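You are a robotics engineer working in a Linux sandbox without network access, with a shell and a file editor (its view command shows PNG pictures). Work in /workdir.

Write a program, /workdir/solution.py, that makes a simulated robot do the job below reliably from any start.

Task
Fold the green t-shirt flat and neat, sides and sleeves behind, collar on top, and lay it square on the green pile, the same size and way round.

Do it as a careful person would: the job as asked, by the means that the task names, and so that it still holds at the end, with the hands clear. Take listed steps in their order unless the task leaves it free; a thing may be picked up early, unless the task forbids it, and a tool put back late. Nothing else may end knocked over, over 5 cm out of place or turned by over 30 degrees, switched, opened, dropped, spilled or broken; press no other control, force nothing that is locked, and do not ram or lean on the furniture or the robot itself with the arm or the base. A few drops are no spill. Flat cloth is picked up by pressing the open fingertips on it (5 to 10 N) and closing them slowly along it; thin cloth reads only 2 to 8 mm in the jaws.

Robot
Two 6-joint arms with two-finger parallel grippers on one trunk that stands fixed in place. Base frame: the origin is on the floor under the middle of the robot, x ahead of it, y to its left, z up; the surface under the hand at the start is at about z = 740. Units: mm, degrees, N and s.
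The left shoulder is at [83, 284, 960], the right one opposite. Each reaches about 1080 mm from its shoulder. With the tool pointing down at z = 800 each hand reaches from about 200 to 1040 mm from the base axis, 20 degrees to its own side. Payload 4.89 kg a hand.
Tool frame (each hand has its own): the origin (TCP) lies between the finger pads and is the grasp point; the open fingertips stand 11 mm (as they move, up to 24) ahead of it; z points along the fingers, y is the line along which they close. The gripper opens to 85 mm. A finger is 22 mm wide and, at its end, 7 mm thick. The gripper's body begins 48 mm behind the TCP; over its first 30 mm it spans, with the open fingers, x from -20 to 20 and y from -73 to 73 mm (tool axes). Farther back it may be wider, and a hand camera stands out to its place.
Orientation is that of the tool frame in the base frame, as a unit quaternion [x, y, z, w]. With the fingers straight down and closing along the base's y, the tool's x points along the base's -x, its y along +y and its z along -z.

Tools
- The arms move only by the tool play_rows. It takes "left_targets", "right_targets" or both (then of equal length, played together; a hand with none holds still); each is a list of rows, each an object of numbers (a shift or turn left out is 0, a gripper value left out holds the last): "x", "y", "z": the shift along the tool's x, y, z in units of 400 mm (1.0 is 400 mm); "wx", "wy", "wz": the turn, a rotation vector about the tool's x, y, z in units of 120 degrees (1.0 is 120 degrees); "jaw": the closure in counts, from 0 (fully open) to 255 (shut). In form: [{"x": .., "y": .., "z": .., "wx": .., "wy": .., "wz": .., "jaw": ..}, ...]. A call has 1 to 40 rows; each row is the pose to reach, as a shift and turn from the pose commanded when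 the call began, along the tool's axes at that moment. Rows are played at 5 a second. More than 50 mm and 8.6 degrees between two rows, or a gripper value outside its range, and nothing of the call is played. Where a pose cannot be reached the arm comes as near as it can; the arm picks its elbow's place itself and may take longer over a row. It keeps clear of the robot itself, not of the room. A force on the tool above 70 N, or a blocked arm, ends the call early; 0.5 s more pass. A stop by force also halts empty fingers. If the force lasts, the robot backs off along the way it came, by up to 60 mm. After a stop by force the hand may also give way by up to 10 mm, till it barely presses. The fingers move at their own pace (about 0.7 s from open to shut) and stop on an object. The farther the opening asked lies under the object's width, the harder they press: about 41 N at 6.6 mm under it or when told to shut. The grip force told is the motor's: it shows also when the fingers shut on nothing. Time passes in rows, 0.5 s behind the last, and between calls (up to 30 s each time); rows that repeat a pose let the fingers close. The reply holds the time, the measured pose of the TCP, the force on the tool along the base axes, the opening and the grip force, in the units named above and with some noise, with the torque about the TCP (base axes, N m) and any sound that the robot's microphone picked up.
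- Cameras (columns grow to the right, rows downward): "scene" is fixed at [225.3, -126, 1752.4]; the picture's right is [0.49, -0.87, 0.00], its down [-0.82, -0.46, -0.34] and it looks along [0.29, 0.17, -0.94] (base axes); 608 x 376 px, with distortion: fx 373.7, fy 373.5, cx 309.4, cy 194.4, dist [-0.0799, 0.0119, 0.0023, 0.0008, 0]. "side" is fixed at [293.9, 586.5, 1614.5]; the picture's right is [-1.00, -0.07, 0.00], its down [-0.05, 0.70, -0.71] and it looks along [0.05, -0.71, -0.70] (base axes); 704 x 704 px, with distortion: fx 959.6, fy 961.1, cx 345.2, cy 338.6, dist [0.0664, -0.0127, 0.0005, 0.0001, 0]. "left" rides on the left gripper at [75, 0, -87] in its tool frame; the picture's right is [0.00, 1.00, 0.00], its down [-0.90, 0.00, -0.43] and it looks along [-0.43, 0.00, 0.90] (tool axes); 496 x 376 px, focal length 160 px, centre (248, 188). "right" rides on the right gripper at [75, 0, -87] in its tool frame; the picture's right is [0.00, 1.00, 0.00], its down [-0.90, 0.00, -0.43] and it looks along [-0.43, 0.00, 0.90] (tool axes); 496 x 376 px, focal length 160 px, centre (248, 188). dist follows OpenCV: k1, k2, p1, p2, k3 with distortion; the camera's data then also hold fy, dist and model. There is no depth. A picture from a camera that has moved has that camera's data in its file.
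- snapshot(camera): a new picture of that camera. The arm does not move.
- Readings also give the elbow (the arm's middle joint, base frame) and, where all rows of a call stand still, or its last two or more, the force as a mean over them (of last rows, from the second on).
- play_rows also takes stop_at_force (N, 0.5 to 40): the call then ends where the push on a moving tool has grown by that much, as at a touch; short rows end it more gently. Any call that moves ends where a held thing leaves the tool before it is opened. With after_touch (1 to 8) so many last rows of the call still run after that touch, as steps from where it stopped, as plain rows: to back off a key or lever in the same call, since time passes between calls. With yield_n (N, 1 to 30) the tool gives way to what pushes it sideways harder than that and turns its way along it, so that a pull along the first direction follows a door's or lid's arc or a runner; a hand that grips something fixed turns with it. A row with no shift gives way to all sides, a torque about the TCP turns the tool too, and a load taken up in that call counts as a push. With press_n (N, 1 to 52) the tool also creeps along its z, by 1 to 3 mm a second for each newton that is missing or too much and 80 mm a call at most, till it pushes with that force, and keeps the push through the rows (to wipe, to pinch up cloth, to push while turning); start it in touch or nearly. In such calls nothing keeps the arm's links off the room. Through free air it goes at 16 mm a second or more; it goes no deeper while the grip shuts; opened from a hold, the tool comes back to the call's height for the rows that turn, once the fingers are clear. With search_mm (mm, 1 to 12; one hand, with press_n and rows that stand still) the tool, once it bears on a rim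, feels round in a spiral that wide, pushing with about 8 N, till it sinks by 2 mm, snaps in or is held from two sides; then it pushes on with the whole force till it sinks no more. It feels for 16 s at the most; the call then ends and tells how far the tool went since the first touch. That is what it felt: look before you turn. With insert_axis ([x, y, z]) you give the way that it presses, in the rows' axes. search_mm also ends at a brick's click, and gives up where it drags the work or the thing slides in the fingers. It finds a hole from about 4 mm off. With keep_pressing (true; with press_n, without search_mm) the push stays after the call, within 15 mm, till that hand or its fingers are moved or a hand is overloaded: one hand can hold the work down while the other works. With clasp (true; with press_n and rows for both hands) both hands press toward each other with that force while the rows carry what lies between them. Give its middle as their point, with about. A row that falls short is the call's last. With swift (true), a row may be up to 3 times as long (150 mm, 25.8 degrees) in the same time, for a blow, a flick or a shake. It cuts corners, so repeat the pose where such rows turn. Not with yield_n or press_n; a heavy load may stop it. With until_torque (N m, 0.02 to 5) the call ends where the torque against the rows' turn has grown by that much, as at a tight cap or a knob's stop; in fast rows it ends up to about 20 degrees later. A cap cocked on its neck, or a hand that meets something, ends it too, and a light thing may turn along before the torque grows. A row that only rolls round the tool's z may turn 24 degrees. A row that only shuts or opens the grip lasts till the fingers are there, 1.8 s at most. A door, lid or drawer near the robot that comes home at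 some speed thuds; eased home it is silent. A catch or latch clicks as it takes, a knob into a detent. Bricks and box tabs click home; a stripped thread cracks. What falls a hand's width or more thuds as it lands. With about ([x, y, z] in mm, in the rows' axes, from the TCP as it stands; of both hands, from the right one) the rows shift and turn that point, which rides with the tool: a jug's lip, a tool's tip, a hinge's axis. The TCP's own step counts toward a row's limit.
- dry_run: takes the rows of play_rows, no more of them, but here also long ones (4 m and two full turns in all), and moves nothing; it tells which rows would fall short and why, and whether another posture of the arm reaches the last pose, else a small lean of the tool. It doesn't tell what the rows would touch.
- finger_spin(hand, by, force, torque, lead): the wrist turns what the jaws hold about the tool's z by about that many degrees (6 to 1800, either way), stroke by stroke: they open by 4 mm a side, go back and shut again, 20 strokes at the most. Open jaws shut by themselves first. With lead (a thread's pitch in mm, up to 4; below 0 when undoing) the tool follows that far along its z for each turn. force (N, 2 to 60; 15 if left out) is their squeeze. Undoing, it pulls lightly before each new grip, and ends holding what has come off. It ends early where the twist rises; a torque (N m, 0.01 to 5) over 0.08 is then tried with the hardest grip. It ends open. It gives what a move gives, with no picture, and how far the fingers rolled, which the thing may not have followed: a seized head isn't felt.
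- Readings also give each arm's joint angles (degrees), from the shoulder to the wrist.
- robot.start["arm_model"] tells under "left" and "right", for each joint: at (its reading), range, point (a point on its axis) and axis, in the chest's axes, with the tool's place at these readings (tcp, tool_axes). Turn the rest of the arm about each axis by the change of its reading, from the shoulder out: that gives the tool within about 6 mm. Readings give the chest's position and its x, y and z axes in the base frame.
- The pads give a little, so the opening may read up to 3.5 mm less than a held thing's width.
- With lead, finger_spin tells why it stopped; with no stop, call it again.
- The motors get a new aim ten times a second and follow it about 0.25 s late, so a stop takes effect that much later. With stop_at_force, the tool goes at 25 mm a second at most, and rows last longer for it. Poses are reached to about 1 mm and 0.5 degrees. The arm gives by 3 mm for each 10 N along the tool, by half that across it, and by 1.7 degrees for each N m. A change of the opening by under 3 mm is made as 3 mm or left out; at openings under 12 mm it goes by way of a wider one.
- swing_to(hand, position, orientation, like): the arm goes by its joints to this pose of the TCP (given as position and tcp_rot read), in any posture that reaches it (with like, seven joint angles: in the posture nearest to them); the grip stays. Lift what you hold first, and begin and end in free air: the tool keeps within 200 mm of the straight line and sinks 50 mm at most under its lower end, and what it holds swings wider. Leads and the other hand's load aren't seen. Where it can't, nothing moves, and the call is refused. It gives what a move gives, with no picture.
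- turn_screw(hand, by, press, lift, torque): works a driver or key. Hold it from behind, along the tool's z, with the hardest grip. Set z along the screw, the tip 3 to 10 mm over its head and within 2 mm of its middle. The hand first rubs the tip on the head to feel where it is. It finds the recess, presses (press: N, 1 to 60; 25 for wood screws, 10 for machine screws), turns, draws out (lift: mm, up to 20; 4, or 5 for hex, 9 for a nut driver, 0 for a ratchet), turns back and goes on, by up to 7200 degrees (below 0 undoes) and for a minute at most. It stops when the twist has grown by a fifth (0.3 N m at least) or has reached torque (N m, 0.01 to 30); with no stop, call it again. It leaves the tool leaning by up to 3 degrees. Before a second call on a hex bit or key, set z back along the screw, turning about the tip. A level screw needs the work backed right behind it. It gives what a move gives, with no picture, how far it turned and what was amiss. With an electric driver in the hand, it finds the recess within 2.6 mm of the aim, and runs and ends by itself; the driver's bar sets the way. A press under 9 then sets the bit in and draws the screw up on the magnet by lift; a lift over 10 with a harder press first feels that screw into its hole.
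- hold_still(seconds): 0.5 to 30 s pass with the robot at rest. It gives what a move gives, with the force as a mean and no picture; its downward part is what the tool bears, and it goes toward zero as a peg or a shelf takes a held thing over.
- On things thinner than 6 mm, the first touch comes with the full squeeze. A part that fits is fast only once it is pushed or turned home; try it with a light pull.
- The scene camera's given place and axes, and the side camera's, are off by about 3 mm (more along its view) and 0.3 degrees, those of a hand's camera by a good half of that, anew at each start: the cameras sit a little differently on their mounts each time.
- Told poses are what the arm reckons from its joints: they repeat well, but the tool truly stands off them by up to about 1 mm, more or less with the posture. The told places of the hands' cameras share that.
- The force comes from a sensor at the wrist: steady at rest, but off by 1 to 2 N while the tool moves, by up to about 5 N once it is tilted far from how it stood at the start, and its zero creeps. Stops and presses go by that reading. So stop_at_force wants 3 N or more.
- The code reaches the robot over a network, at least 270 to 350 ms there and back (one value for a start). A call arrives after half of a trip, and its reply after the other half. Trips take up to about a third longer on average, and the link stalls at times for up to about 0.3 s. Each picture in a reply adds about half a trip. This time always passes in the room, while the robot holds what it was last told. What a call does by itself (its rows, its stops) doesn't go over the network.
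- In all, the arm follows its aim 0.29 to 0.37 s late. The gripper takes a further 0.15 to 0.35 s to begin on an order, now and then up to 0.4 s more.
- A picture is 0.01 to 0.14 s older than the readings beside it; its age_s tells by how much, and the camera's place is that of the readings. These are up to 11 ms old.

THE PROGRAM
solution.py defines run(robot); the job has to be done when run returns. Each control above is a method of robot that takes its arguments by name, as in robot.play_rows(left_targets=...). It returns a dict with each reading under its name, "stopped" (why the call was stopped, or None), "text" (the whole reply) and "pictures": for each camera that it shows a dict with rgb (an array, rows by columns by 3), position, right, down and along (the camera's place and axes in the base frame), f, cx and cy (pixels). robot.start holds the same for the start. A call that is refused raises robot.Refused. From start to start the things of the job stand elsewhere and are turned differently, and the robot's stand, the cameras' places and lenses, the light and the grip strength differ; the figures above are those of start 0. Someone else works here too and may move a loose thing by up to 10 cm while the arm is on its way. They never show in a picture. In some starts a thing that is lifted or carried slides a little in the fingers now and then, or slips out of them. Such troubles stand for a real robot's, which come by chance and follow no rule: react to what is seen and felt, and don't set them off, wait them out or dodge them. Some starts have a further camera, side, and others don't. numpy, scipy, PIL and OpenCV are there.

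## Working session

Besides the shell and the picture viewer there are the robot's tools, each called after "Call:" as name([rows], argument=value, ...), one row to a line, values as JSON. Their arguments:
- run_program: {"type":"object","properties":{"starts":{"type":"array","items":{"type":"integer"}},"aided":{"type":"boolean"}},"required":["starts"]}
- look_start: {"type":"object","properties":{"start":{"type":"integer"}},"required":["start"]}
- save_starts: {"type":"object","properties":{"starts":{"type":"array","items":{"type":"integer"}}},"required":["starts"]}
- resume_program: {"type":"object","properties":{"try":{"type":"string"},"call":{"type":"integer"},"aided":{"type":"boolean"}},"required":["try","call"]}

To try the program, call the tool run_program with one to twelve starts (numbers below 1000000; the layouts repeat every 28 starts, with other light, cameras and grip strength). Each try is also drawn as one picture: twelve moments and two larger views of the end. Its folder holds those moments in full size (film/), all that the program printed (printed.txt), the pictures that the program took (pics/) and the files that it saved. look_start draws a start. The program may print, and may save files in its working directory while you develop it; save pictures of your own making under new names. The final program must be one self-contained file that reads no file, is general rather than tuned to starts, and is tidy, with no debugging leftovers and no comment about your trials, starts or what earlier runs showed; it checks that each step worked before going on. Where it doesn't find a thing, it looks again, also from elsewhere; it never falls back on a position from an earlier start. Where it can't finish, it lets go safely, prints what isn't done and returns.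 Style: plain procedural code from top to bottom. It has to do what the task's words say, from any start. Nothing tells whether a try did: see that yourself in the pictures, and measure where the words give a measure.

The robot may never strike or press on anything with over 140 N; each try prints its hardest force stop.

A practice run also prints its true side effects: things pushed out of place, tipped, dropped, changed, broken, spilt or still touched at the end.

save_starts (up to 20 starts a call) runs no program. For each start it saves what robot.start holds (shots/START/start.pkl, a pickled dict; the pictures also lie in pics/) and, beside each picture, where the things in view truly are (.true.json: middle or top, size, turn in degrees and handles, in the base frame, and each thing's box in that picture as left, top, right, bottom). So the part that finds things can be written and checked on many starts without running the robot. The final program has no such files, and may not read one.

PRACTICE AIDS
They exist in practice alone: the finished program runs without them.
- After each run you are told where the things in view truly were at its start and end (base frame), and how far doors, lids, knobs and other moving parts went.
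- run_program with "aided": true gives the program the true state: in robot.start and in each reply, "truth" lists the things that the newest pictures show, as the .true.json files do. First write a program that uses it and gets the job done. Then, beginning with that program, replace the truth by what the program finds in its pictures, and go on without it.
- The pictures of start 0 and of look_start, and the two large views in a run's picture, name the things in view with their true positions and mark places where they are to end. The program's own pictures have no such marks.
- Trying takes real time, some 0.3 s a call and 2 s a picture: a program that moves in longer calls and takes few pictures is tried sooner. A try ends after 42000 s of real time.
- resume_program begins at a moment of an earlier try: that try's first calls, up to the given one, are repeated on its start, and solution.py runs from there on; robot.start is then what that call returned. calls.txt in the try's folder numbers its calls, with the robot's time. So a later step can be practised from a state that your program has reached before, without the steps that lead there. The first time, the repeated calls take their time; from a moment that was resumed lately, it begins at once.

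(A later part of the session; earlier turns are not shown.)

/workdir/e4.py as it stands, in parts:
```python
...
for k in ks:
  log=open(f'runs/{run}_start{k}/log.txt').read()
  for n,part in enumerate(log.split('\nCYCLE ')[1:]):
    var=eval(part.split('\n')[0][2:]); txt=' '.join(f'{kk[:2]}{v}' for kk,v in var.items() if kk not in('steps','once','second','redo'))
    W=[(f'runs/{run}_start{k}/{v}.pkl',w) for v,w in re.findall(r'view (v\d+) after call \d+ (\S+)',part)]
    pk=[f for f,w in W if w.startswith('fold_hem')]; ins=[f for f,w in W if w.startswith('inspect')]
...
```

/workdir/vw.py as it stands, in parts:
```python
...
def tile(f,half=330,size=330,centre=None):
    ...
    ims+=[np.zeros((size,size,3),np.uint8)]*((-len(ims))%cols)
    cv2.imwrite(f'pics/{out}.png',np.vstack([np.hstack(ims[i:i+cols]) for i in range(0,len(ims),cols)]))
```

```bash
cd /workdir; for k in 61 63; do echo == $k; awk '/take_back/{f=1} f' runs/014_start$k/log.txt | cut -c1-260 | head -75; done
```

```text
== 61
#95 [5917s] take_back/travel t=237.7 l [470.4, 470.3, 1080.1] F[-0.3, -0.4, 0.2] o32.5 r [802.5, -294.6, 1040.5] F[-0.5, -0.2, 0.1] o31.5 gap 416
#96 [5926s] take_back/pinch/travel t=240.8 l [470.4, 470.2, 1080.2] F[-0.5, 0.3, 0.0] o32.5 r [760.7, -293.8, 875.2] F[-0.2, -0.4, 0.3] o45.5 gap 416
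#97 [5986s] take_back/pinch t=244.0 l [470.5, 470.2, 1080.1] F[-0.5, -0.1, 0.2] o32.5 r [760.7, -293.4, 820.3] F[0.6, -0.7, 0.2] o45.5 gap 418
#98 [6137s] take_back/pinch t=246.3 l [470.3, 470.3, 1080.2] F[-0.3, 0.0, 0.2] o32.5 r [760.9, -293.4, 814.1] F[-2.4, -0.8, 6.5] o3.5 gap 418
#99 [6410s] take_back/carry/carry t=250.9 l [470.2, 470.1, 1080.2] F[-0.3, -0.5, 0.2] o32.5 r [721.1, 50.8, 1235.0] F[0.1, -1.0, -0.7] o3.5 gap 328
#100 [6510s] take_back/set_down t=252.0 l [470.4, 470.0, 1080.2] F[0.0, -0.1, 0.0] o32.5 r [722.0, 50.3, 1234.9] F[0.0, -1.0, -0.6] o3.5 gap 328
#101 [6788s] take_back/set_down t=255.0 l [470.3, 470.0, 1080.3] F[0.0, -0.1, 0.2] o32.5 r [721.9, 50.2, 872.2] F[-0.4, -0.8, -0.2] o3.5 gap 326
#102 [6870s] take_back/set_down/let_go t=256.7 l [470.3, 470.0, 1080.2] F[0.0, -0.2, 0.0] o32.5 r [721.9, 50.2, 872.3] F[-0.2, -0.9, -0.2] o32.5 gap 326
#103 [6961s] follow_pile/measure_pile/look_at_pile/travel t=259.8 l [470.4, 469.9, 1080.3] F[-0.4, -0.2, 0.0] o32.5 r [802.8, -125.0, 1040.3] F[-0.2, 0.4, -0.9] o32.5 gap 389
#105 [6971s] follow_pile/measure_pile/look_at_pile/travel t=262.4 l [469.3, 470.3, 1080.1] F[-0.4, -0.2, 0.0] o32.5 r [801.6, -294.8, 1039.6] F[0.0, 0.4, -0.2] o32.5 gap 416
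    view v20 after call 106 follow_pile/measure_pile truth [[753.0, 108.0, 742.0], [697.0, 38.0, 742.0], [740.0, 6.0, 741.0], [770.0, 27.0, 818.0]] neck [756.0, 21.0, 800.0] open 0.14 top 854.0
    view v21 after call 106 follow_pile/measure_pile truth [[753.0, 108.0, 742.0], [697.0, 38.0, 742.0], [740.0, 6.0, 741.0], [770.0, 27.0, 818.0]] neck [756.0, 21.0, 800.0] open 0.14 top 854.0
#107 [6987s] find_shirt/survey/travel t=266.6 l [779.9, 383.6, 1074.7] F[-0.6, -0.8, 0.1] o32.5 r [780.2, -138.4, 1073.7] F[-0.4, -0.7, -0.3] o32.5 gap 325
    view v22 after call 109 find_shirt/survey truth [[753.0, 108.0, 742.0], [697.0, 38.0, 742.0], [740.0, 6.0, 741.0], [770.0, 27.0, 818.0]] neck [756.0, 21.0, 800.0] open 0.14 top 854.0
    steps [] None
    plan room 28 
      left [(43, 0, 13), (91, 0, 13), (16, 49, 26), (36, 21, 16), (128, 0, -3)]
#110 [7004s] draw_out/travel t=271.3 l [779.8, 383.7, 1074.9] F[-0.3, 0.3, 0.3] o32.5 r [470.0, -469.4, 1080.5] F[-0.9, 0.8, -1.3] o32.5 gap 425
#111 [7046s] draw_out/pinch/travel t=274.4 l [720.4, 111.2, 822.6] F[-0.1, 0.7, 0.8] o45.1 r [470.0, -469.4, 1080.4] F[-0.1, -0.5, -0.4] o32.5 gap 379
#112 [7272s] draw_out/pinch t=278.4 l [720.6, 110.2, 770.2] F[-0.1, -0.2, 7.8] o47.6 r [469.8, -469.5, 1080.4] F[-0.2, -0.4, -0.5] o32.5 gap 381
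#113 [7479s] draw_out/pinch t=281.1 l [720.5, 111.0, 773.6] F[0.8, 0.5, 6.8] o7.7 r [469.8, -469.4, 1080.4] F[0.0, -0.1, -0.4] o32.5 gap 381
#114 [7646s] draw_out/carry/carry t=284.8 l [722.8, -66.1, 1422.3] F[-0.8, -1.1, -3.7] o6.6 r [469.9, -469.5, 1080.3] F[-0.2, -0.5, -0.5] o32.5 gap 326
#115 [7762s] draw_out/carry/carry t=288.3 l [739.6, 324.5, 1064.1] F[-0.8, -0.2, 0.0] o6.6 r [470.1, -469.3, 1080.4] F[0.0, -1.0, -0.8] o32.5 gap 416
#116 [7860s] draw_out/travel t=291.3 l [739.8, 324.4, 1064.1] F[-0.3, 0.1, -0.2] o6.6 r [739.0, -37.6, 1009.2] F[0.0, -1.3, -0.6] o32.5 gap 195
    view v23 after call 117 draw_out truth [[668.0, 311.0, 741.0], [723.0, 254.0, 742.0], [756.0, 302.0, 741.0], [778.0, 343.0, 932.0]] neck [831.0, 342.0, 947.0] open 0.12 top 1066.0
#118 [7952s] draw_out/set_down t=293.9 l [730.9, 235.3, 1064.1] F[-0.8, 0.8, -0.6] o6.6 r [729.6, -127.2, 1009.6] F[-0.2, 1.0, -0.1] o32.5 gap 195
#119 [8026s] draw_out/set_down t=295.9 l [731.0, 234.9, 928.9] F[0.1, 0.3, 0.2] o6.3 r [730.0, -126.9, 874.9] F[-0.7, -0.5, 0.3] o32.5 gap 195
#120 [8078s] draw_out/set_down/let_go t=297.5 l [731.1, 234.8, 929.0] F[0.0, -0.5, 0.5] o32.9 r [729.8, -126.9, 875.1] F[-0.7, -0.5, 0.2] o32.5 gap 195
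#121 [8127s] follow_pile/measure_pile/look_at_pile/travel t=300.5 l [469.5, 470.5, 1079.5] F[-0.1, -0.3, -0.2] o32.5 r [803.2, -125.7, 1039.1] F[-0.8, 0.2, -1.0] o32.5 gap 389
#123 [8134s] follow_pile/measure_pile/look_at_pile/travel t=303.2 l [470.0, 469.8, 1079.5] F[-0.6, 0.3, 0.1] o32.5 r [802.5, -294.0, 1039.9] F[-0.3, -0.2, -0.6] o32.5 gap 416
    view v24 after call 124 follow_pile/measure_pile truth [[621.0, 254.0, 742.0], [723.0, 254.0, 742.0], [752.0, 236.0, 741.0], [763.0, 256.0, 766.0]] neck [812.0, 228.0, 742.0] open 0.16 top 834.0
    view v25 after call 124 follow_pile/measure_pile truth [[621.0, 254.0, 742.0], [723.0, 254.0, 742.0], [752.0, 236.0, 741.0], [763.0, 256.0, 766.0]] neck [812.0, 228.0, 742.0] open 0.16 top 834.0
#125 [8150s] find_shirt/survey/travel t=308.2 l [779.6, 383.9, 1075.7] F[-0.4, 0.2, 0.3] o32.5 r [780.1, -138.7, 1074.0] F[0.1, -0.2, -1.1] o32.5 gap 324
    view v26 after call 127 find_shirt/survey truth [[621.0, 254.0, 742.0], [723.0, 254.0, 742.0], [752.0, 236.0, 741.0], [763.0, 256.0, 766.0]] neck [812.0, 228.0, 742.0] open 0.16 top 834.0
    steps ['tip'] None
    plan room 25 
      left [(43, 0, -6), (119, 0, -6), (16, 50, 26), (36, 21, 16), (128, 0, -3)]
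#128 [8163s] draw_out/travel t=312.9 l [779.6, 384.0, 1075.7] F[-0.2, -0.1, -0.2] o32.5 r [469.6, -469.3, 1079.9] F[-0.7, 0.4, -0.7] o32.5 gap 425
#129 [8194s] draw_out/pinch/travel t=316.1 l [748.7, 320.8, 822.0] F[0.0, 0.4, 0.2] o45.5 r [470.0, -469.1, 1080.1] F[-0.5, 0.2, -1.0] o32.5 gap 421
#130 [8315s] draw_out/pinch t=319.2 l [749.8, 321.5, 768.6] F[-0.8, 0.7, 5.5] o45.8 r [469.9, -469.2, 1080.1] F[-0.5, 0.2, -0.9] o32.5 gap 421
#131 [8429s] draw_out/pinch t=321.2 l [749.7, 321.3, 769.8] F[0.4, -0.7, 6.8] o5.9 r [469.8, -469.3, 1080.1] F[-0.7, 0.2, -1.0] o32.5 gap 421
#132 [8582s] draw_out/carry/carry t=325.2 l [723.1, -66.2, 1423.1] F[-0.7, -1.3, -4.0] o5.6 r [469.6, -469.6, 1080.5] F[-0.7, 0.5, -0.5] o32.5 gap 326
#133 [8699s] draw_out/carry/carry t=328.9 l [739.8, 323.9, 1062.7] F[-0.2, 0.1, -0.6] o5.2 r [469.9, -469.3, 1080.5] F[0.1, -0.3, -0.9] o32.5 gap 416
#134 [8809s] draw_out/travel t=332.7 l [739.8, 323.9, 1062.5] F[-0.4, 0.0, -0.7] o5.2 r [739.2, -38.3, 1011.2] F[-0.3, -0.4, -1.2] o32.5 gap 195
    view v27 after call 135 draw_out truth [[653.0, 305.0, 758.0], [710.0, 269.0, 742.0], [767.0, 311.0, 741.0], [754.0, 354.0, 933.0]] neck [809.0, 351.0, 926.0] open 0.11 top 1064.0
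#136 [8915s] draw_out/set_down t=336.0 l [730.8, 235.4, 1062.6] F[-0.3, 0.7, -0.2] o5.2 r [730.0, -126.5, 1010.4] F[0.0, -0.3, -1.0] o32.5 gap 195
#137 [8990s] draw_out/set_down t=338.2 l [730.8, 235.3, 925.7] F[-0.2, 0.1, 0.0] o5.2 r [729.1, -126.0, 873.5] F[-0.4, -0.2, -0.2] o32.5 gap 194
#138 [9044s] draw_out/set_down/let_go t=339.7 l [730.8, 235.3, 925.9] F[-0.2, 0.2, 0.3] o32.5 r [729.1, -125.9, 873.7] F[-0.4, -0.1, -0.2] o32.5 gap 194
#139 [9085s] follow_pile/measure_pile/look_at_pile/travel t=343.6 l [469.9, 470.0, 1078.8] F[0.1, -0.1, 0.1] o32.5 r [804.3, -127.0, 1040.1] F[-0.1, -0.9, -1.3] o32.5 gap 389
#141 [9095s] follow_pile/measure_pile/look_at_pile/travel t=347.2 l [469.9, 470.0, 1080.3] F[-0.2, 0.2, 0.1] o32.5 r [802.6, -293.8, 1039.6] F[-0.7, 0.3, -0.8] o32.5 gap 416
    view v28 after call 142 follow_pile/measure_pile truth [[644.0, 222.0, 744.0], [710.0, 270.0, 742.0], [770.0, 259.0, 741.0], [746.0, 267.0, 770.0]] neck [813.0, 248.0, 748.0] open 0.17 top 835.0
    view v29 after call 142 follow_pile/measure_pile truth [[644.0, 222.0, 744.0], [710.0, 270.0, 742.0], [770.0, 259.0, 741.0], [746.0, 267.0, 770.0]] neck [813.0, 248.0, 748.0] open 0.17 top 835.0
#143 [9108s] find_shirt/survey/travel t=351.4 l [779.8, 384.4, 1075.1] F[-0.6, 0.3, 0.3] o32.5 r [780.4, -138.0, 1073.4] F[-0.1, -0.9, -1.0] o32.5 gap 324
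    view v30 after call 145 find_shirt/survey truth [[644.0, 222.0, 744.0], [710.0, 270.0, 742.0], [770.0, 259.0, 741.0], [746.0, 267.0, 770.0]] neck [813.0, 248.0, 748.0] open 0.17 top 835.0
    steps ['tip', 'tip'] None
    plan room 21 
      left [(43, 0, -3), (129, 0, -3), (16, 50, 26), (36, 21, 16), (128, 0, -3)]
#146 [9124s] draw_out/travel t=356.8 l [779.1, 383.9, 1074.9] F[-0.5, 0.1, -0.2] o32.5 r [469.1, -470.6, 1081.4] F[-0.8, 0.8, -0.7] o32.5 gap 425
#147 [9154s] draw_out/pinch/travel t=360.0 l [740.3, 338.2, 821.8] F[0.0, 0.0, 0.4] o45.1 r [469.2, -470.6, 1081.3] F[-0.1, -0.1, -0.6] o32.5 gap 422
#148 [9283s] draw_out/pinch t=363.2 l [740.9, 339.0, 769.7] F[-0.6, 0.0, 6.1] o45.5 r [469.0, -470.6, 1081.4] F[-0.4, 0.0, -0.8] o32.5 gap 423
#149 [9432s] draw_out/pinch t=365.8 l [741.3, 338.7, 770.8] F[-0.8, -0.7, 6.7] o6.3 r [469.0, -470.7, 1081.4] F[-0.6, 0.0, -0.7] o32.5 gap 423
#150 [9600s] draw_out/carry/carry t=369.9 l [722.5, -65.5, 1423.5] F[-0.4, -1.4, -4.0] o5.6 r [469.6, -471.0, 1080.9] F[-0.7, -0.8, -0.5] o32.5 gap 327
#151 [9722s] draw_out/carry/carry t=373.5 l [739.6, 323.6, 1062.7] F[-0.4, -0.2, -0.2] o5.6 r [469.9, -470.6, 1081.1] F[-0.2, -0.7, -0.5] o32.5 gap 416
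#152 [9804s] draw_out/travel t=376.5 l [739.6, 323.9, 1062.5] F[-0.4, 0.2, -0.6] o5.6 r [739.0, -37.6, 1008.7] F[-0.3, -0.1, -0.9] o32.5 gap 195
    view v31 after call 153 draw_out truth [[666.0, 281.0, 755.0], [707.0, 269.0, 743.0], [769.0, 324.0, 742.0], [762.0, 350.0, 930.0]] neck [813.0, 332.0, 928.0] open 0.1 top 1064.0
#154 [9882s] draw_out/set_down t=379.1 l [730.6, 234.5, 1062.6] F[-0.4, 0.8, -0.4] o5.6 r [729.8, -126.2, 1009.3] F[-0.1, 0.5, -0.9] o32.5 gap 194
#155 [9948s] draw_out/set_down t=381.1 l [730.8, 234.3, 928.6] F[-0.5, 0.3, -0.3] o5.6 r [729.8, -126.5, 874.7] F[-0.2, -0.4, -0.6] o32.5 gap 193
#156 [9995s] draw_out/set_down/let_go t=382.7 l [730.7, 234.3, 928.8] F[-0.4, 0.3, 0.1] o31.5 r [729.7, -126.5, 874.9] F[-0.2, -0.6, -0.6] o32.5 gap 193
#157 [10031s] follow_pile/measure_pile/look_at_pile/travel t=385.7 l [469.5, 470.5, 1078.7] F[-0.1, -0.2, 0.1] o31.5 r [803.9, -126.4, 1039.5] F[-0.6, -0.8, -1.2] o32.5 gap 389
#159 [10037s] follow_pile/measure_pile/look_at_pile/travel t=388.2 l [470.2, 469.6, 1080.6] F[-0.3, 0.2, -0.1] o31.5 r [802.4, -295.7, 1039.7] F[-0.3, -0.3, -0.2] o32.5 gap 416
    view v32 after call 160 follow_pile/measure_pile truth [[669.0, 212.0, 744.0], [692.0, 250.0, 742.0], [769.0, 250.0, 741.0], [756.0, 257.0, 772.0]] neck [809.0, 228.0, 747.0] open 0.2 top 826.0
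    view v33 after call 160 follow_pile/measure_pile truth [[669.0, 212.0, 744.0], [692.0, 250.0, 742.0], [769.0, 250.0, 741.0], [756.0, 257.0, 772.0]] neck [809.0, 228.0, 747.0] open 0.2 top 826.0
#161 [10049s] find_shirt/survey/travel t=392.3 l [779.9, 384.3, 1074.4] F[-0.5, 0.3, 0.1] o31.5 r [779.4, -137.7, 1074.6] F[-0.3, -0.7, -0.8] o32.5 gap 324
    view v34 after call 163 find_shirt/survey truth [[669.0, 212.0, 744.0], [692.0, 250.0, 742.0], [769.0, 250.0, 741.0], [756.0, 257.0, 772.0]] neck [809.0, 228.0, 747.0] open 0.2 top 826.0
    steps ['tip', 'tip', 'tip'] None
== 63
#111 [7087s] take_back/travel t=285.8 l [469.8, 470.2, 1079.8] F[-0.6, 0.5, 0.2] o32.0 r [651.6, -387.3, 1039.5] F[0.4, 0.6, -0.9] o32.4 gap 418
#112 [7095s] take_back/pinch/travel t=288.6 l [469.8, 470.2, 1079.8] F[-0.1, 0.5, -0.2] o32.0 r [608.1, -395.5, 876.3] F[0.6, -0.5, -0.1] o45.6 gap 423
#113 [7147s] take_back/pinch t=291.8 l [469.9, 470.2, 1079.8] F[0.1, 0.4, -0.3] o32.0 r [609.1, -395.7, 820.9] F[1.0, 0.1, 0.2] o45.6 gap 426
#114 [7537s] take_back/pinch t=297.9 l [469.7, 470.3, 1079.8] F[0.0, 0.5, -0.1] o32.0 r [609.6, -394.9, 812.9] F[0.8, 1.8, 6.6] o6.8 gap 426
#115 [7734s] take_back/carry/carry t=302.8 l [469.8, 470.4, 1079.7] F[-0.2, 0.4, -0.3] o32.0 r [537.8, -9.8, 1233.2] F[0.9, 0.0, -1.2] o4.0 gap 337
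#116 [7765s] take_back/set_down t=304.0 l [469.9, 470.1, 1079.7] F[0.2, 0.3, -0.4] o32.0 r [537.8, -9.9, 1233.1] F[1.2, 0.0, -1.1] o4.0 gap 337
#117 [7863s] take_back/set_down t=307.0 l [469.8, 470.2, 1079.8] F[-0.1, 0.7, -0.2] o32.0 r [538.3, -10.5, 873.6] F[0.7, -0.1, -0.1] o4.0 gap 324
#118 [7921s] take_back/set_down/let_go t=308.8 l [469.9, 470.2, 1079.8] F[-0.2, 0.6, 0.0] o32.0 r [538.3, -10.5, 873.7] F[0.7, -0.1, -0.3] o32.0 gap 324
#119 [8010s] follow_pile/measure_pile/look_at_pile/travel t=311.7 l [469.9, 470.1, 1079.8] F[-0.5, 0.7, -0.1] o32.0 r [651.1, -217.0, 1040.6] F[0.3, 0.1, -0.3] o32.0 gap 385
#121 [8017s] follow_pile/measure_pile/look_at_pile/travel t=314.3 l [469.9, 469.9, 1080.7] F[0.2, 0.8, -0.3] o32.0 r [651.5, -387.3, 1039.8] F[0.6, -0.2, 0.1] o32.0 gap 418
    view v23 after call 122 follow_pile/measure_pile truth [[588.0, -24.0, 742.0], [457.0, -24.0, 741.0], [532.0, -100.0, 741.0], [569.0, -69.0, 785.0]] neck [547.0, -23.0, 775.0] open 0.17 top 832.0
    view v24 after call 122 follow_pile/measure_pile truth [[588.0, -24.0, 742.0], [457.0, -24.0, 741.0], [532.0, -100.0, 741.0], [569.0, -69.0, 785.0]] neck [547.0, -23.0, 775.0] open 0.17 top 832.0
#123 [8029s] find_shirt/survey/travel t=318.6 l [588.5, 319.2, 1073.8] F[-0.5, 0.5, -0.3] o32.0 r [587.5, -201.8, 1074.1] F[0.3, 0.2, -0.1] o32.0 gap 323
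    view v25 after call 125 find_shirt/survey truth [[588.0, -24.0, 742.0], [457.0, -24.0, 741.0], [532.0, -100.0, 741.0], [569.0, -69.0, 785.0]] neck [547.0, -23.0, 775.0] open 0.17 top 832.0
    steps [] None
    plan room 20 
      left [(43, 0, 26), (130, 0, 26), (1, 29, 39), (38, 0, 28), (129, 0, 3)]
#126 [8042s] draw_out/travel t=323.4 l [588.5, 319.0, 1073.8] F[-0.5, 0.8, -0.2] o32.0 r [469.8, -470.2, 1080.2] F[1.2, -0.6, -0.1] o32.0 gap 388
#127 [8066s] draw_out/pinch/travel t=326.6 l [495.8, 56.2, 822.0] F[-0.1, 0.4, 0.8] o46.0 r [469.7, -470.3, 1080.2] F[0.7, 0.5, -0.3] o32.0 gap 332
#128 [8189s] draw_out/pinch t=329.9 l [496.2, 56.3, 772.7] F[-0.1, -1.6, 13.8] o47.2 r [469.6, -470.3, 1080.2] F[0.6, 0.7, -0.3] o32.0 gap 329
#129 [8328s] draw_out/pinch t=332.5 l [496.0, 56.6, 775.7] F[-0.2, -1.7, 7.5] o6.4 r [469.7, -470.3, 1080.2] F[0.6, 0.7, -0.4] o32.0 gap 329
#130 [8473s] draw_out/carry/carry t=336.1 l [510.0, -131.6, 1425.3] F[-0.6, -1.4, -0.9] o6.0 r [469.9, -470.1, 1080.1] F[1.4, -0.1, -0.1] o32.0 gap 265
#131 [8589s] draw_out/carry/carry t=340.0 l [519.9, 260.3, 1064.1] F[-0.3, 0.2, -0.2] o6.0 r [469.8, -470.1, 1080.2] F[1.0, 0.3, 0.0] o32.0 gap 382
#132 [8674s] draw_out/travel t=343.0 l [519.9, 260.0, 1064.1] F[0.1, 0.4, -0.5] o6.0 r [519.4, -101.8, 1009.3] F[0.6, -0.8, -1.0] o32.0 gap 195
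    view v26 after call 133 draw_out truth [[555.0, 262.0, 879.0], [433.0, 291.0, 747.0], [510.0, 243.0, 741.0], [591.0, 233.0, 867.0]] neck [565.0, 289.0, 844.0] open 0.13 top 1070.0
#134 [8757s] draw_out/set_down t=345.8 l [538.1, 169.9, 1063.6] F[-0.2, 0.7, -0.6] o6.0 r [537.3, -192.5, 1009.3] F[0.7, -0.3, -0.7] o32.0 gap 195
#135 [8815s] draw_out/set_down t=347.8 l [538.0, 170.5, 928.6] F[0.0, 0.4, 0.3] o6.0 r [537.6, -191.6, 874.1] F[0.6, -0.1, -0.7] o32.0 gap 195
#136 [8879s] draw_out/set_down/let_go t=349.7 l [538.1, 170.3, 928.9] F[0.0, 0.3, 0.5] o32.0 r [537.4, -191.7, 874.2] F[0.4, 0.4, -0.6] o32.0 gap 195
#137 [8921s] follow_pile/measure_pile/look_at_pile/travel t=352.7 l [469.0, 469.8, 1080.1] F[-0.4, -0.1, 0.3] o32.0 r [652.4, -218.3, 1038.9] F[0.9, 0.4, -0.1] o32.0 gap 385
#139 [8929s] follow_pile/measure_pile/look_at_pile/travel t=355.5 l [470.6, 469.5, 1080.1] F[-0.4, 0.0, 0.2] o32.0 r [650.9, -387.5, 1040.6] F[0.7, -0.1, -0.6] o32.0 gap 418
    view v27 after call 140 follow_pile/measure_pile truth [[573.0, 161.0, 762.0], [451.0, 213.0, 742.0], [530.0, 165.0, 741.0], [606.0, 139.0, 758.0]] neck [588.0, 182.0, 746.0] open 0.2 top 818.0
    view v28 after call 140 follow_pile/measure_pile truth [[573.0, 161.0, 762.0], [451.0, 213.0, 742.0], [530.0, 165.0, 741.0], [606.0, 139.0, 758.0]] neck [588.0, 182.0, 746.0] open 0.2 top 818.0
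#141 [8941s] find_shirt/survey/travel t=359.5 l [587.7, 319.0, 1074.6] F[-0.2, 0.6, -0.1] o32.0 r [588.1, -202.6, 1073.7] F[1.7, -0.7, -0.6] o32.0 gap 323
    view v29 after call 143 find_shirt/survey truth [[573.0, 161.0, 762.0], [451.0, 213.0, 742.0], [530.0, 165.0, 741.0], [606.0, 139.0, 758.0]] neck [588.0, 182.0, 746.0] open 0.2 top 818.0
    steps ['tip'] None
    plan room 20 
      left [(43, 0, 0), (130, 0, 0), (1, 29, 39), (38, 0, 28), (129, 0, 3)]
#144 [8955s] draw_out/travel t=364.1 l [587.7, 319.1, 1074.5] F[-0.1, 0.8, 0.1] o32.0 r [469.4, -470.0, 1079.9] F[0.7, -0.4, -0.6] o32.0 gap 388
#145 [8981s] draw_out/pinch/travel t=367.4 l [524.5, 279.2, 822.0] F[-0.3, 0.1, 0.5] o46.0 r [469.6, -469.9, 1080.0] F[1.0, -0.2, -0.7] o32.0 gap 398
#146 [9097s] draw_out/pinch t=370.6 l [524.6, 278.7, 769.8] F[0.3, 0.3, 8.9] o46.4 r [469.5, -469.9, 1080.0] F[1.1, -0.3, -0.6] o32.0 gap 407
#147 [9186s] draw_out/pinch t=372.5 l [524.4, 278.0, 772.3] F[0.1, -2.1, 8.2] o4.8 r [469.5, -470.0, 1079.9] F[1.1, -0.1, -0.5] o32.0 gap 406
#148 [9348s] draw_out/carry/carry t=376.5 l [509.9, -131.5, 1424.7] F[-0.6, -1.2, -0.5] o4.8 r [469.7, -469.8, 1080.0] F[0.7, -0.2, -0.5] o32.0 gap 264
#149 [9476s] draw_out/carry/carry t=380.4 l [519.6, 259.7, 1065.0] F[-0.1, 0.3, -0.5] o4.8 r [469.8, -469.5, 1080.0] F[1.0, -0.5, -0.5] o32.0 gap 382
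#150 [9562s] draw_out/travel t=383.4 l [519.9, 259.3, 1064.8] F[-0.2, 0.3, -0.6] o4.8 r [520.0, -101.6, 1009.1] F[0.6, -0.7, -0.3] o32.0 gap 193
    view v30 after call 151 draw_out truth [[491.0, 318.0, 822.0], [429.0, 254.0, 742.0], [516.0, 230.0, 741.0], [574.0, 237.0, 869.0]] neck [529.0, 289.0, 852.0] open 0.13 top 1063.0
#152 [9641s] draw_out/set_down t=386.0 l [538.0, 169.6, 1064.6] F[-0.2, 0.8, -0.6] o4.8 r [538.6, -191.7, 1009.6] F[0.7, -0.4, -0.8] o32.0 gap 194
#153 [9710s] draw_out/set_down t=388.1 l [538.5, 169.8, 930.1] F[0.1, 0.7, 0.1] o4.8 r [538.7, -191.1, 875.0] F[1.4, -0.5, -0.3] o32.0 gap 193
#154 [9761s] draw_out/set_down/let_go t=389.9 l [538.6, 169.8, 929.3] F[-0.2, 0.4, 0.6] o32.8 r [538.6, -191.1, 875.1] F[1.3, -0.3, -0.1] o32.0 gap 193
#155 [9801s] follow_pile/measure_pile/look_at_pile/travel t=393.0 l [469.3, 470.2, 1080.4] F[-0.1, 0.1, -0.2] o32.8 r [652.6, -218.5, 1039.4] F[0.5, 0.6, -1.0] o32.0 gap 386
#157 [9809s] follow_pile/measure_pile/look_at_pile/travel t=395.6 l [470.7, 469.9, 1080.2] F[-0.3, 0.0, 0.0] o32.8 r [650.8, -387.4, 1039.7] F[0.0, 0.7, -0.1] o32.0 gap 418
    view v31 after call 158 follow_pile/measure_pile truth [[502.0, 220.0, 741.0], [444.0, 169.0, 742.0], [531.0, 135.0, 741.0], [593.0, 149.0, 767.0]] neck [570.0, 195.0, 750.0] open 0.2 top 821.0
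    view v32 after call 158 follow_pile/measure_pile truth [[502.0, 220.0, 741.0], [444.0, 169.0, 742.0], [531.0, 135.0, 741.0], [593.0, 149.0, 767.0]] neck [570.0, 195.0, 750.0] open 0.2 top 821.0
#159 [9822s] find_shirt/survey/travel t=399.9 l [587.5, 319.4, 1074.0] F[-0.9, 0.7, 0.0] o32.8 r [588.1, -202.2, 1074.5] F[0.4, 0.0, -0.5] o32.0 gap 324
    view v33 after call 161 find_shirt/survey truth [[502.0, 220.0, 741.0], [444.0, 169.0, 742.0], [531.0, 135.0, 741.0], [593.0, 149.0, 767.0]] neck [570.0, 195.0, 750.0] open 0.2 top 821.0
    steps ['tip', 'tip'] None
    plan room 20 
      left [(43, 0, 6), (130, 0, 6), (1, 29, 39), (38, 0, 28), (129, 0, 3)]
#162 [9837s] draw_out/travel t=404.7 l [587.5, 319.1, 1074.1] F[-1.0, 0.7, 0.0] o32.8 r [469.4, -470.3, 1079.6] F[1.0, 0.4, -0.3] o32.0 gap 388
#163 [9859s] draw_out/pinch/travel t=407.8 l [528.5, 278.4, 822.1] F[-0.4, 0.9, 0.3] o45.6 r [469.2, -470.3, 1079.6] F[0.6, 0.6, -0.7] o32.0 gap 398
#164 [9973s] draw_out/pinch t=411.0 l [529.0, 278.8, 768.7] F[-0.6, 0.0, 5.1] o46.0 r [469.2, -470.3, 1079.6] F[0.7, 0.5, -0.7] o32.0 gap 407
#165 [10075s] draw_out/pinch t=413.1 l [528.8, 279.1, 768.9] F[-1.5, 0.5, 8.3] o4.0 r [469.1, -470.3, 1079.6] F[0.6, 0.6, -0.8] o32.0 gap 407
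#166 [10223s] draw_out/carry/carry t=417.2 l [509.7, -131.5, 1426.1] F[-1.2, -1.1, -0.9] o4.0 r [469.3, -470.3, 1079.5] F[0.8, -0.5, -1.2] o32.0 gap 265
#167 [10329s] draw_out/carry/carry t=421.0 l [519.8, 259.3, 1064.6] F[-0.3, 0.2, -0.5] o4.0 r [469.3, -470.1, 1079.6] F[0.8, 0.1, -0.7] o32.0 gap 381
#168 [10425s] draw_out/travel t=424.3 l [519.8, 259.4, 1064.2] F[-0.5, 0.4, 0.0] o4.0 r [518.7, -101.9, 1009.5] F[0.6, -0.6, -0.8] o32.0 gap 194
    view v34 after call 169 draw_out truth [[512.0, 286.0, 764.0], [410.0, 186.0, 742.0], [512.0, 226.0, 741.0], [567.0, 252.0, 891.0]] neck [549.0, 292.0, 906.0] open 0.13 top 1062.0
#170 [10508s] draw_out/set_down t=426.8 l [539.2, 170.1, 1064.5] F[-0.4, 0.6, -0.1] o4.0 r [538.3, -191.5, 1009.6] F[0.7, 0.2, -0.7] o32.0 gap 194
#171 [10583s] draw_out/set_down t=428.8 l [538.8, 170.0, 928.4] F[0.0, 0.6, 0.3] o4.0 r [538.1, -190.8, 874.2] F[0.7, -0.5, -0.4] o32.0 gap 193
#172 [10643s] draw_out/set_down/let_go t=430.4 l [538.8, 170.0, 928.5] F[-0.3, 0.8, 0.7] o32.0 r [538.0, -190.9, 874.3] F[0.8, -0.4, -0.4] o32.0 gap 193
#173 [10691s] follow_pile/measure_pile/look_at_pile/travel t=433.5 l [469.6, 470.4, 1080.2] F[-0.4, 0.0, -0.1] o32.0 r [652.1, -217.9, 1039.9] F[0.3, 0.1, -0.1] o32.0 gap 386
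#175 [10698s] follow_pile/measure_pile/look_at_pile/travel t=436.2 l [470.0, 470.1, 1080.2] F[-0.1, 0.0, 0.1] o32.0 r [652.1, -386.8, 1040.3] F[0.6, -0.3, -0.4] o32.0 gap 418
    view v35 after call 176 follow_pile/measure_pile truth [[533.0, 187.0, 742.0], [412.0, 185.0, 742.0], [521.0, 135.0, 741.0], [584.0, 162.0, 761.0]] neck [574.0, 199.0, 771.0] open 0.16 top 845.0
    view v36 after call 176 follow_pile/measure_pile truth [[533.0, 187.0, 742.0], [412.0, 185.0, 742.0], [521.0, 135.0, 741.0], [584.0, 162.0, 761.0]] neck [574.0, 199.0, 771.0] open 0.16 top 845.0
#177 [10709s] find_shirt/survey/travel t=440.2 l [587.5, 318.6, 1074.3] F[-0.8, 0.9, 0.2] o32.0 r [587.4, -203.3, 1074.4] F[1.0, 0.4, -0.1] o32.0 gap 324
    view v37 after call 179 find_shirt/survey truth [[533.0, 187.0, 742.0], [412.0, 185.0, 742.0], [521.0, 135.0, 741.0], [584.0, 162.0, 761.0]] neck [574.0, 199.0, 771.0] open 0.16 top 845.0
    steps ['tip', 'tip', 'tip'] None
```

```bash
cd /workdir; cat > rv.py <<'E'
# views after take_back (survey and draw_out ones)
import re,sys
from vw import *
run=sys.argv[1]; out=sys.argv[2]; cols=int(sys.argv[3]); rows=[]; size=1900//cols
for k in sys.argv[4:]:
    log=open(f'runs/{run}_start{k}/log.txt').read()
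    part=log[log.find('take_back'):] if 'take_back' in log and not out.endswith('all') else log
    part=part.split('\nCYCLE')[0]
    W=[(f'runs/{run}_start{k}/{v}.pkl',w) for v,w in re.findall(r'view (v\d+) after call \d+ (\S+)',part) if w.startswith(('find_shirt','draw_out'))]
    ims=[tile(f,400,size) for f,w in W]
    ims+=[np.zeros((size,size,3),np.uint8)]*((-len(ims))%cols)
    rows+=[np.hstack(ims[i:i+cols]) for i in range(0,len(ims),cols)]
    print(k,re.findall(r'steps (\[.*?\])',part)[-1:])
cv2.imwrite(f'pics/{out}.png',np.vstack(rows))
E
python rv.py 014 rv0 7 57 68; python rv.py 014 rv1 7 70 76;  python rv.py 014 rv2 7 56 69 72 79
```

```text
57 ["['tip', 'tip', 'tip', 'hem', 'hem', 'hem', 'tip']"]
68 ["['tip', 'tip', 'tip', 'apex', 'hem', 'tip']"]
70 ["['tip', 'tip', 'tip', 'tip', 'apex', 'hem', 'hem']"]
76 ["['tip', 'tip', 'apex', 'apex', 'apex', 'tip']"]
56 ["['tip', 'tip', 'apex', 'apex', 'hem']"]
69 ["['tip', 'tip', 'tip', 'hem']"]
72 ["['tip', 'tip', 'hem']"]
79 ["['tip', 'tip', 'apex', 'apex', 'hem']"]
```

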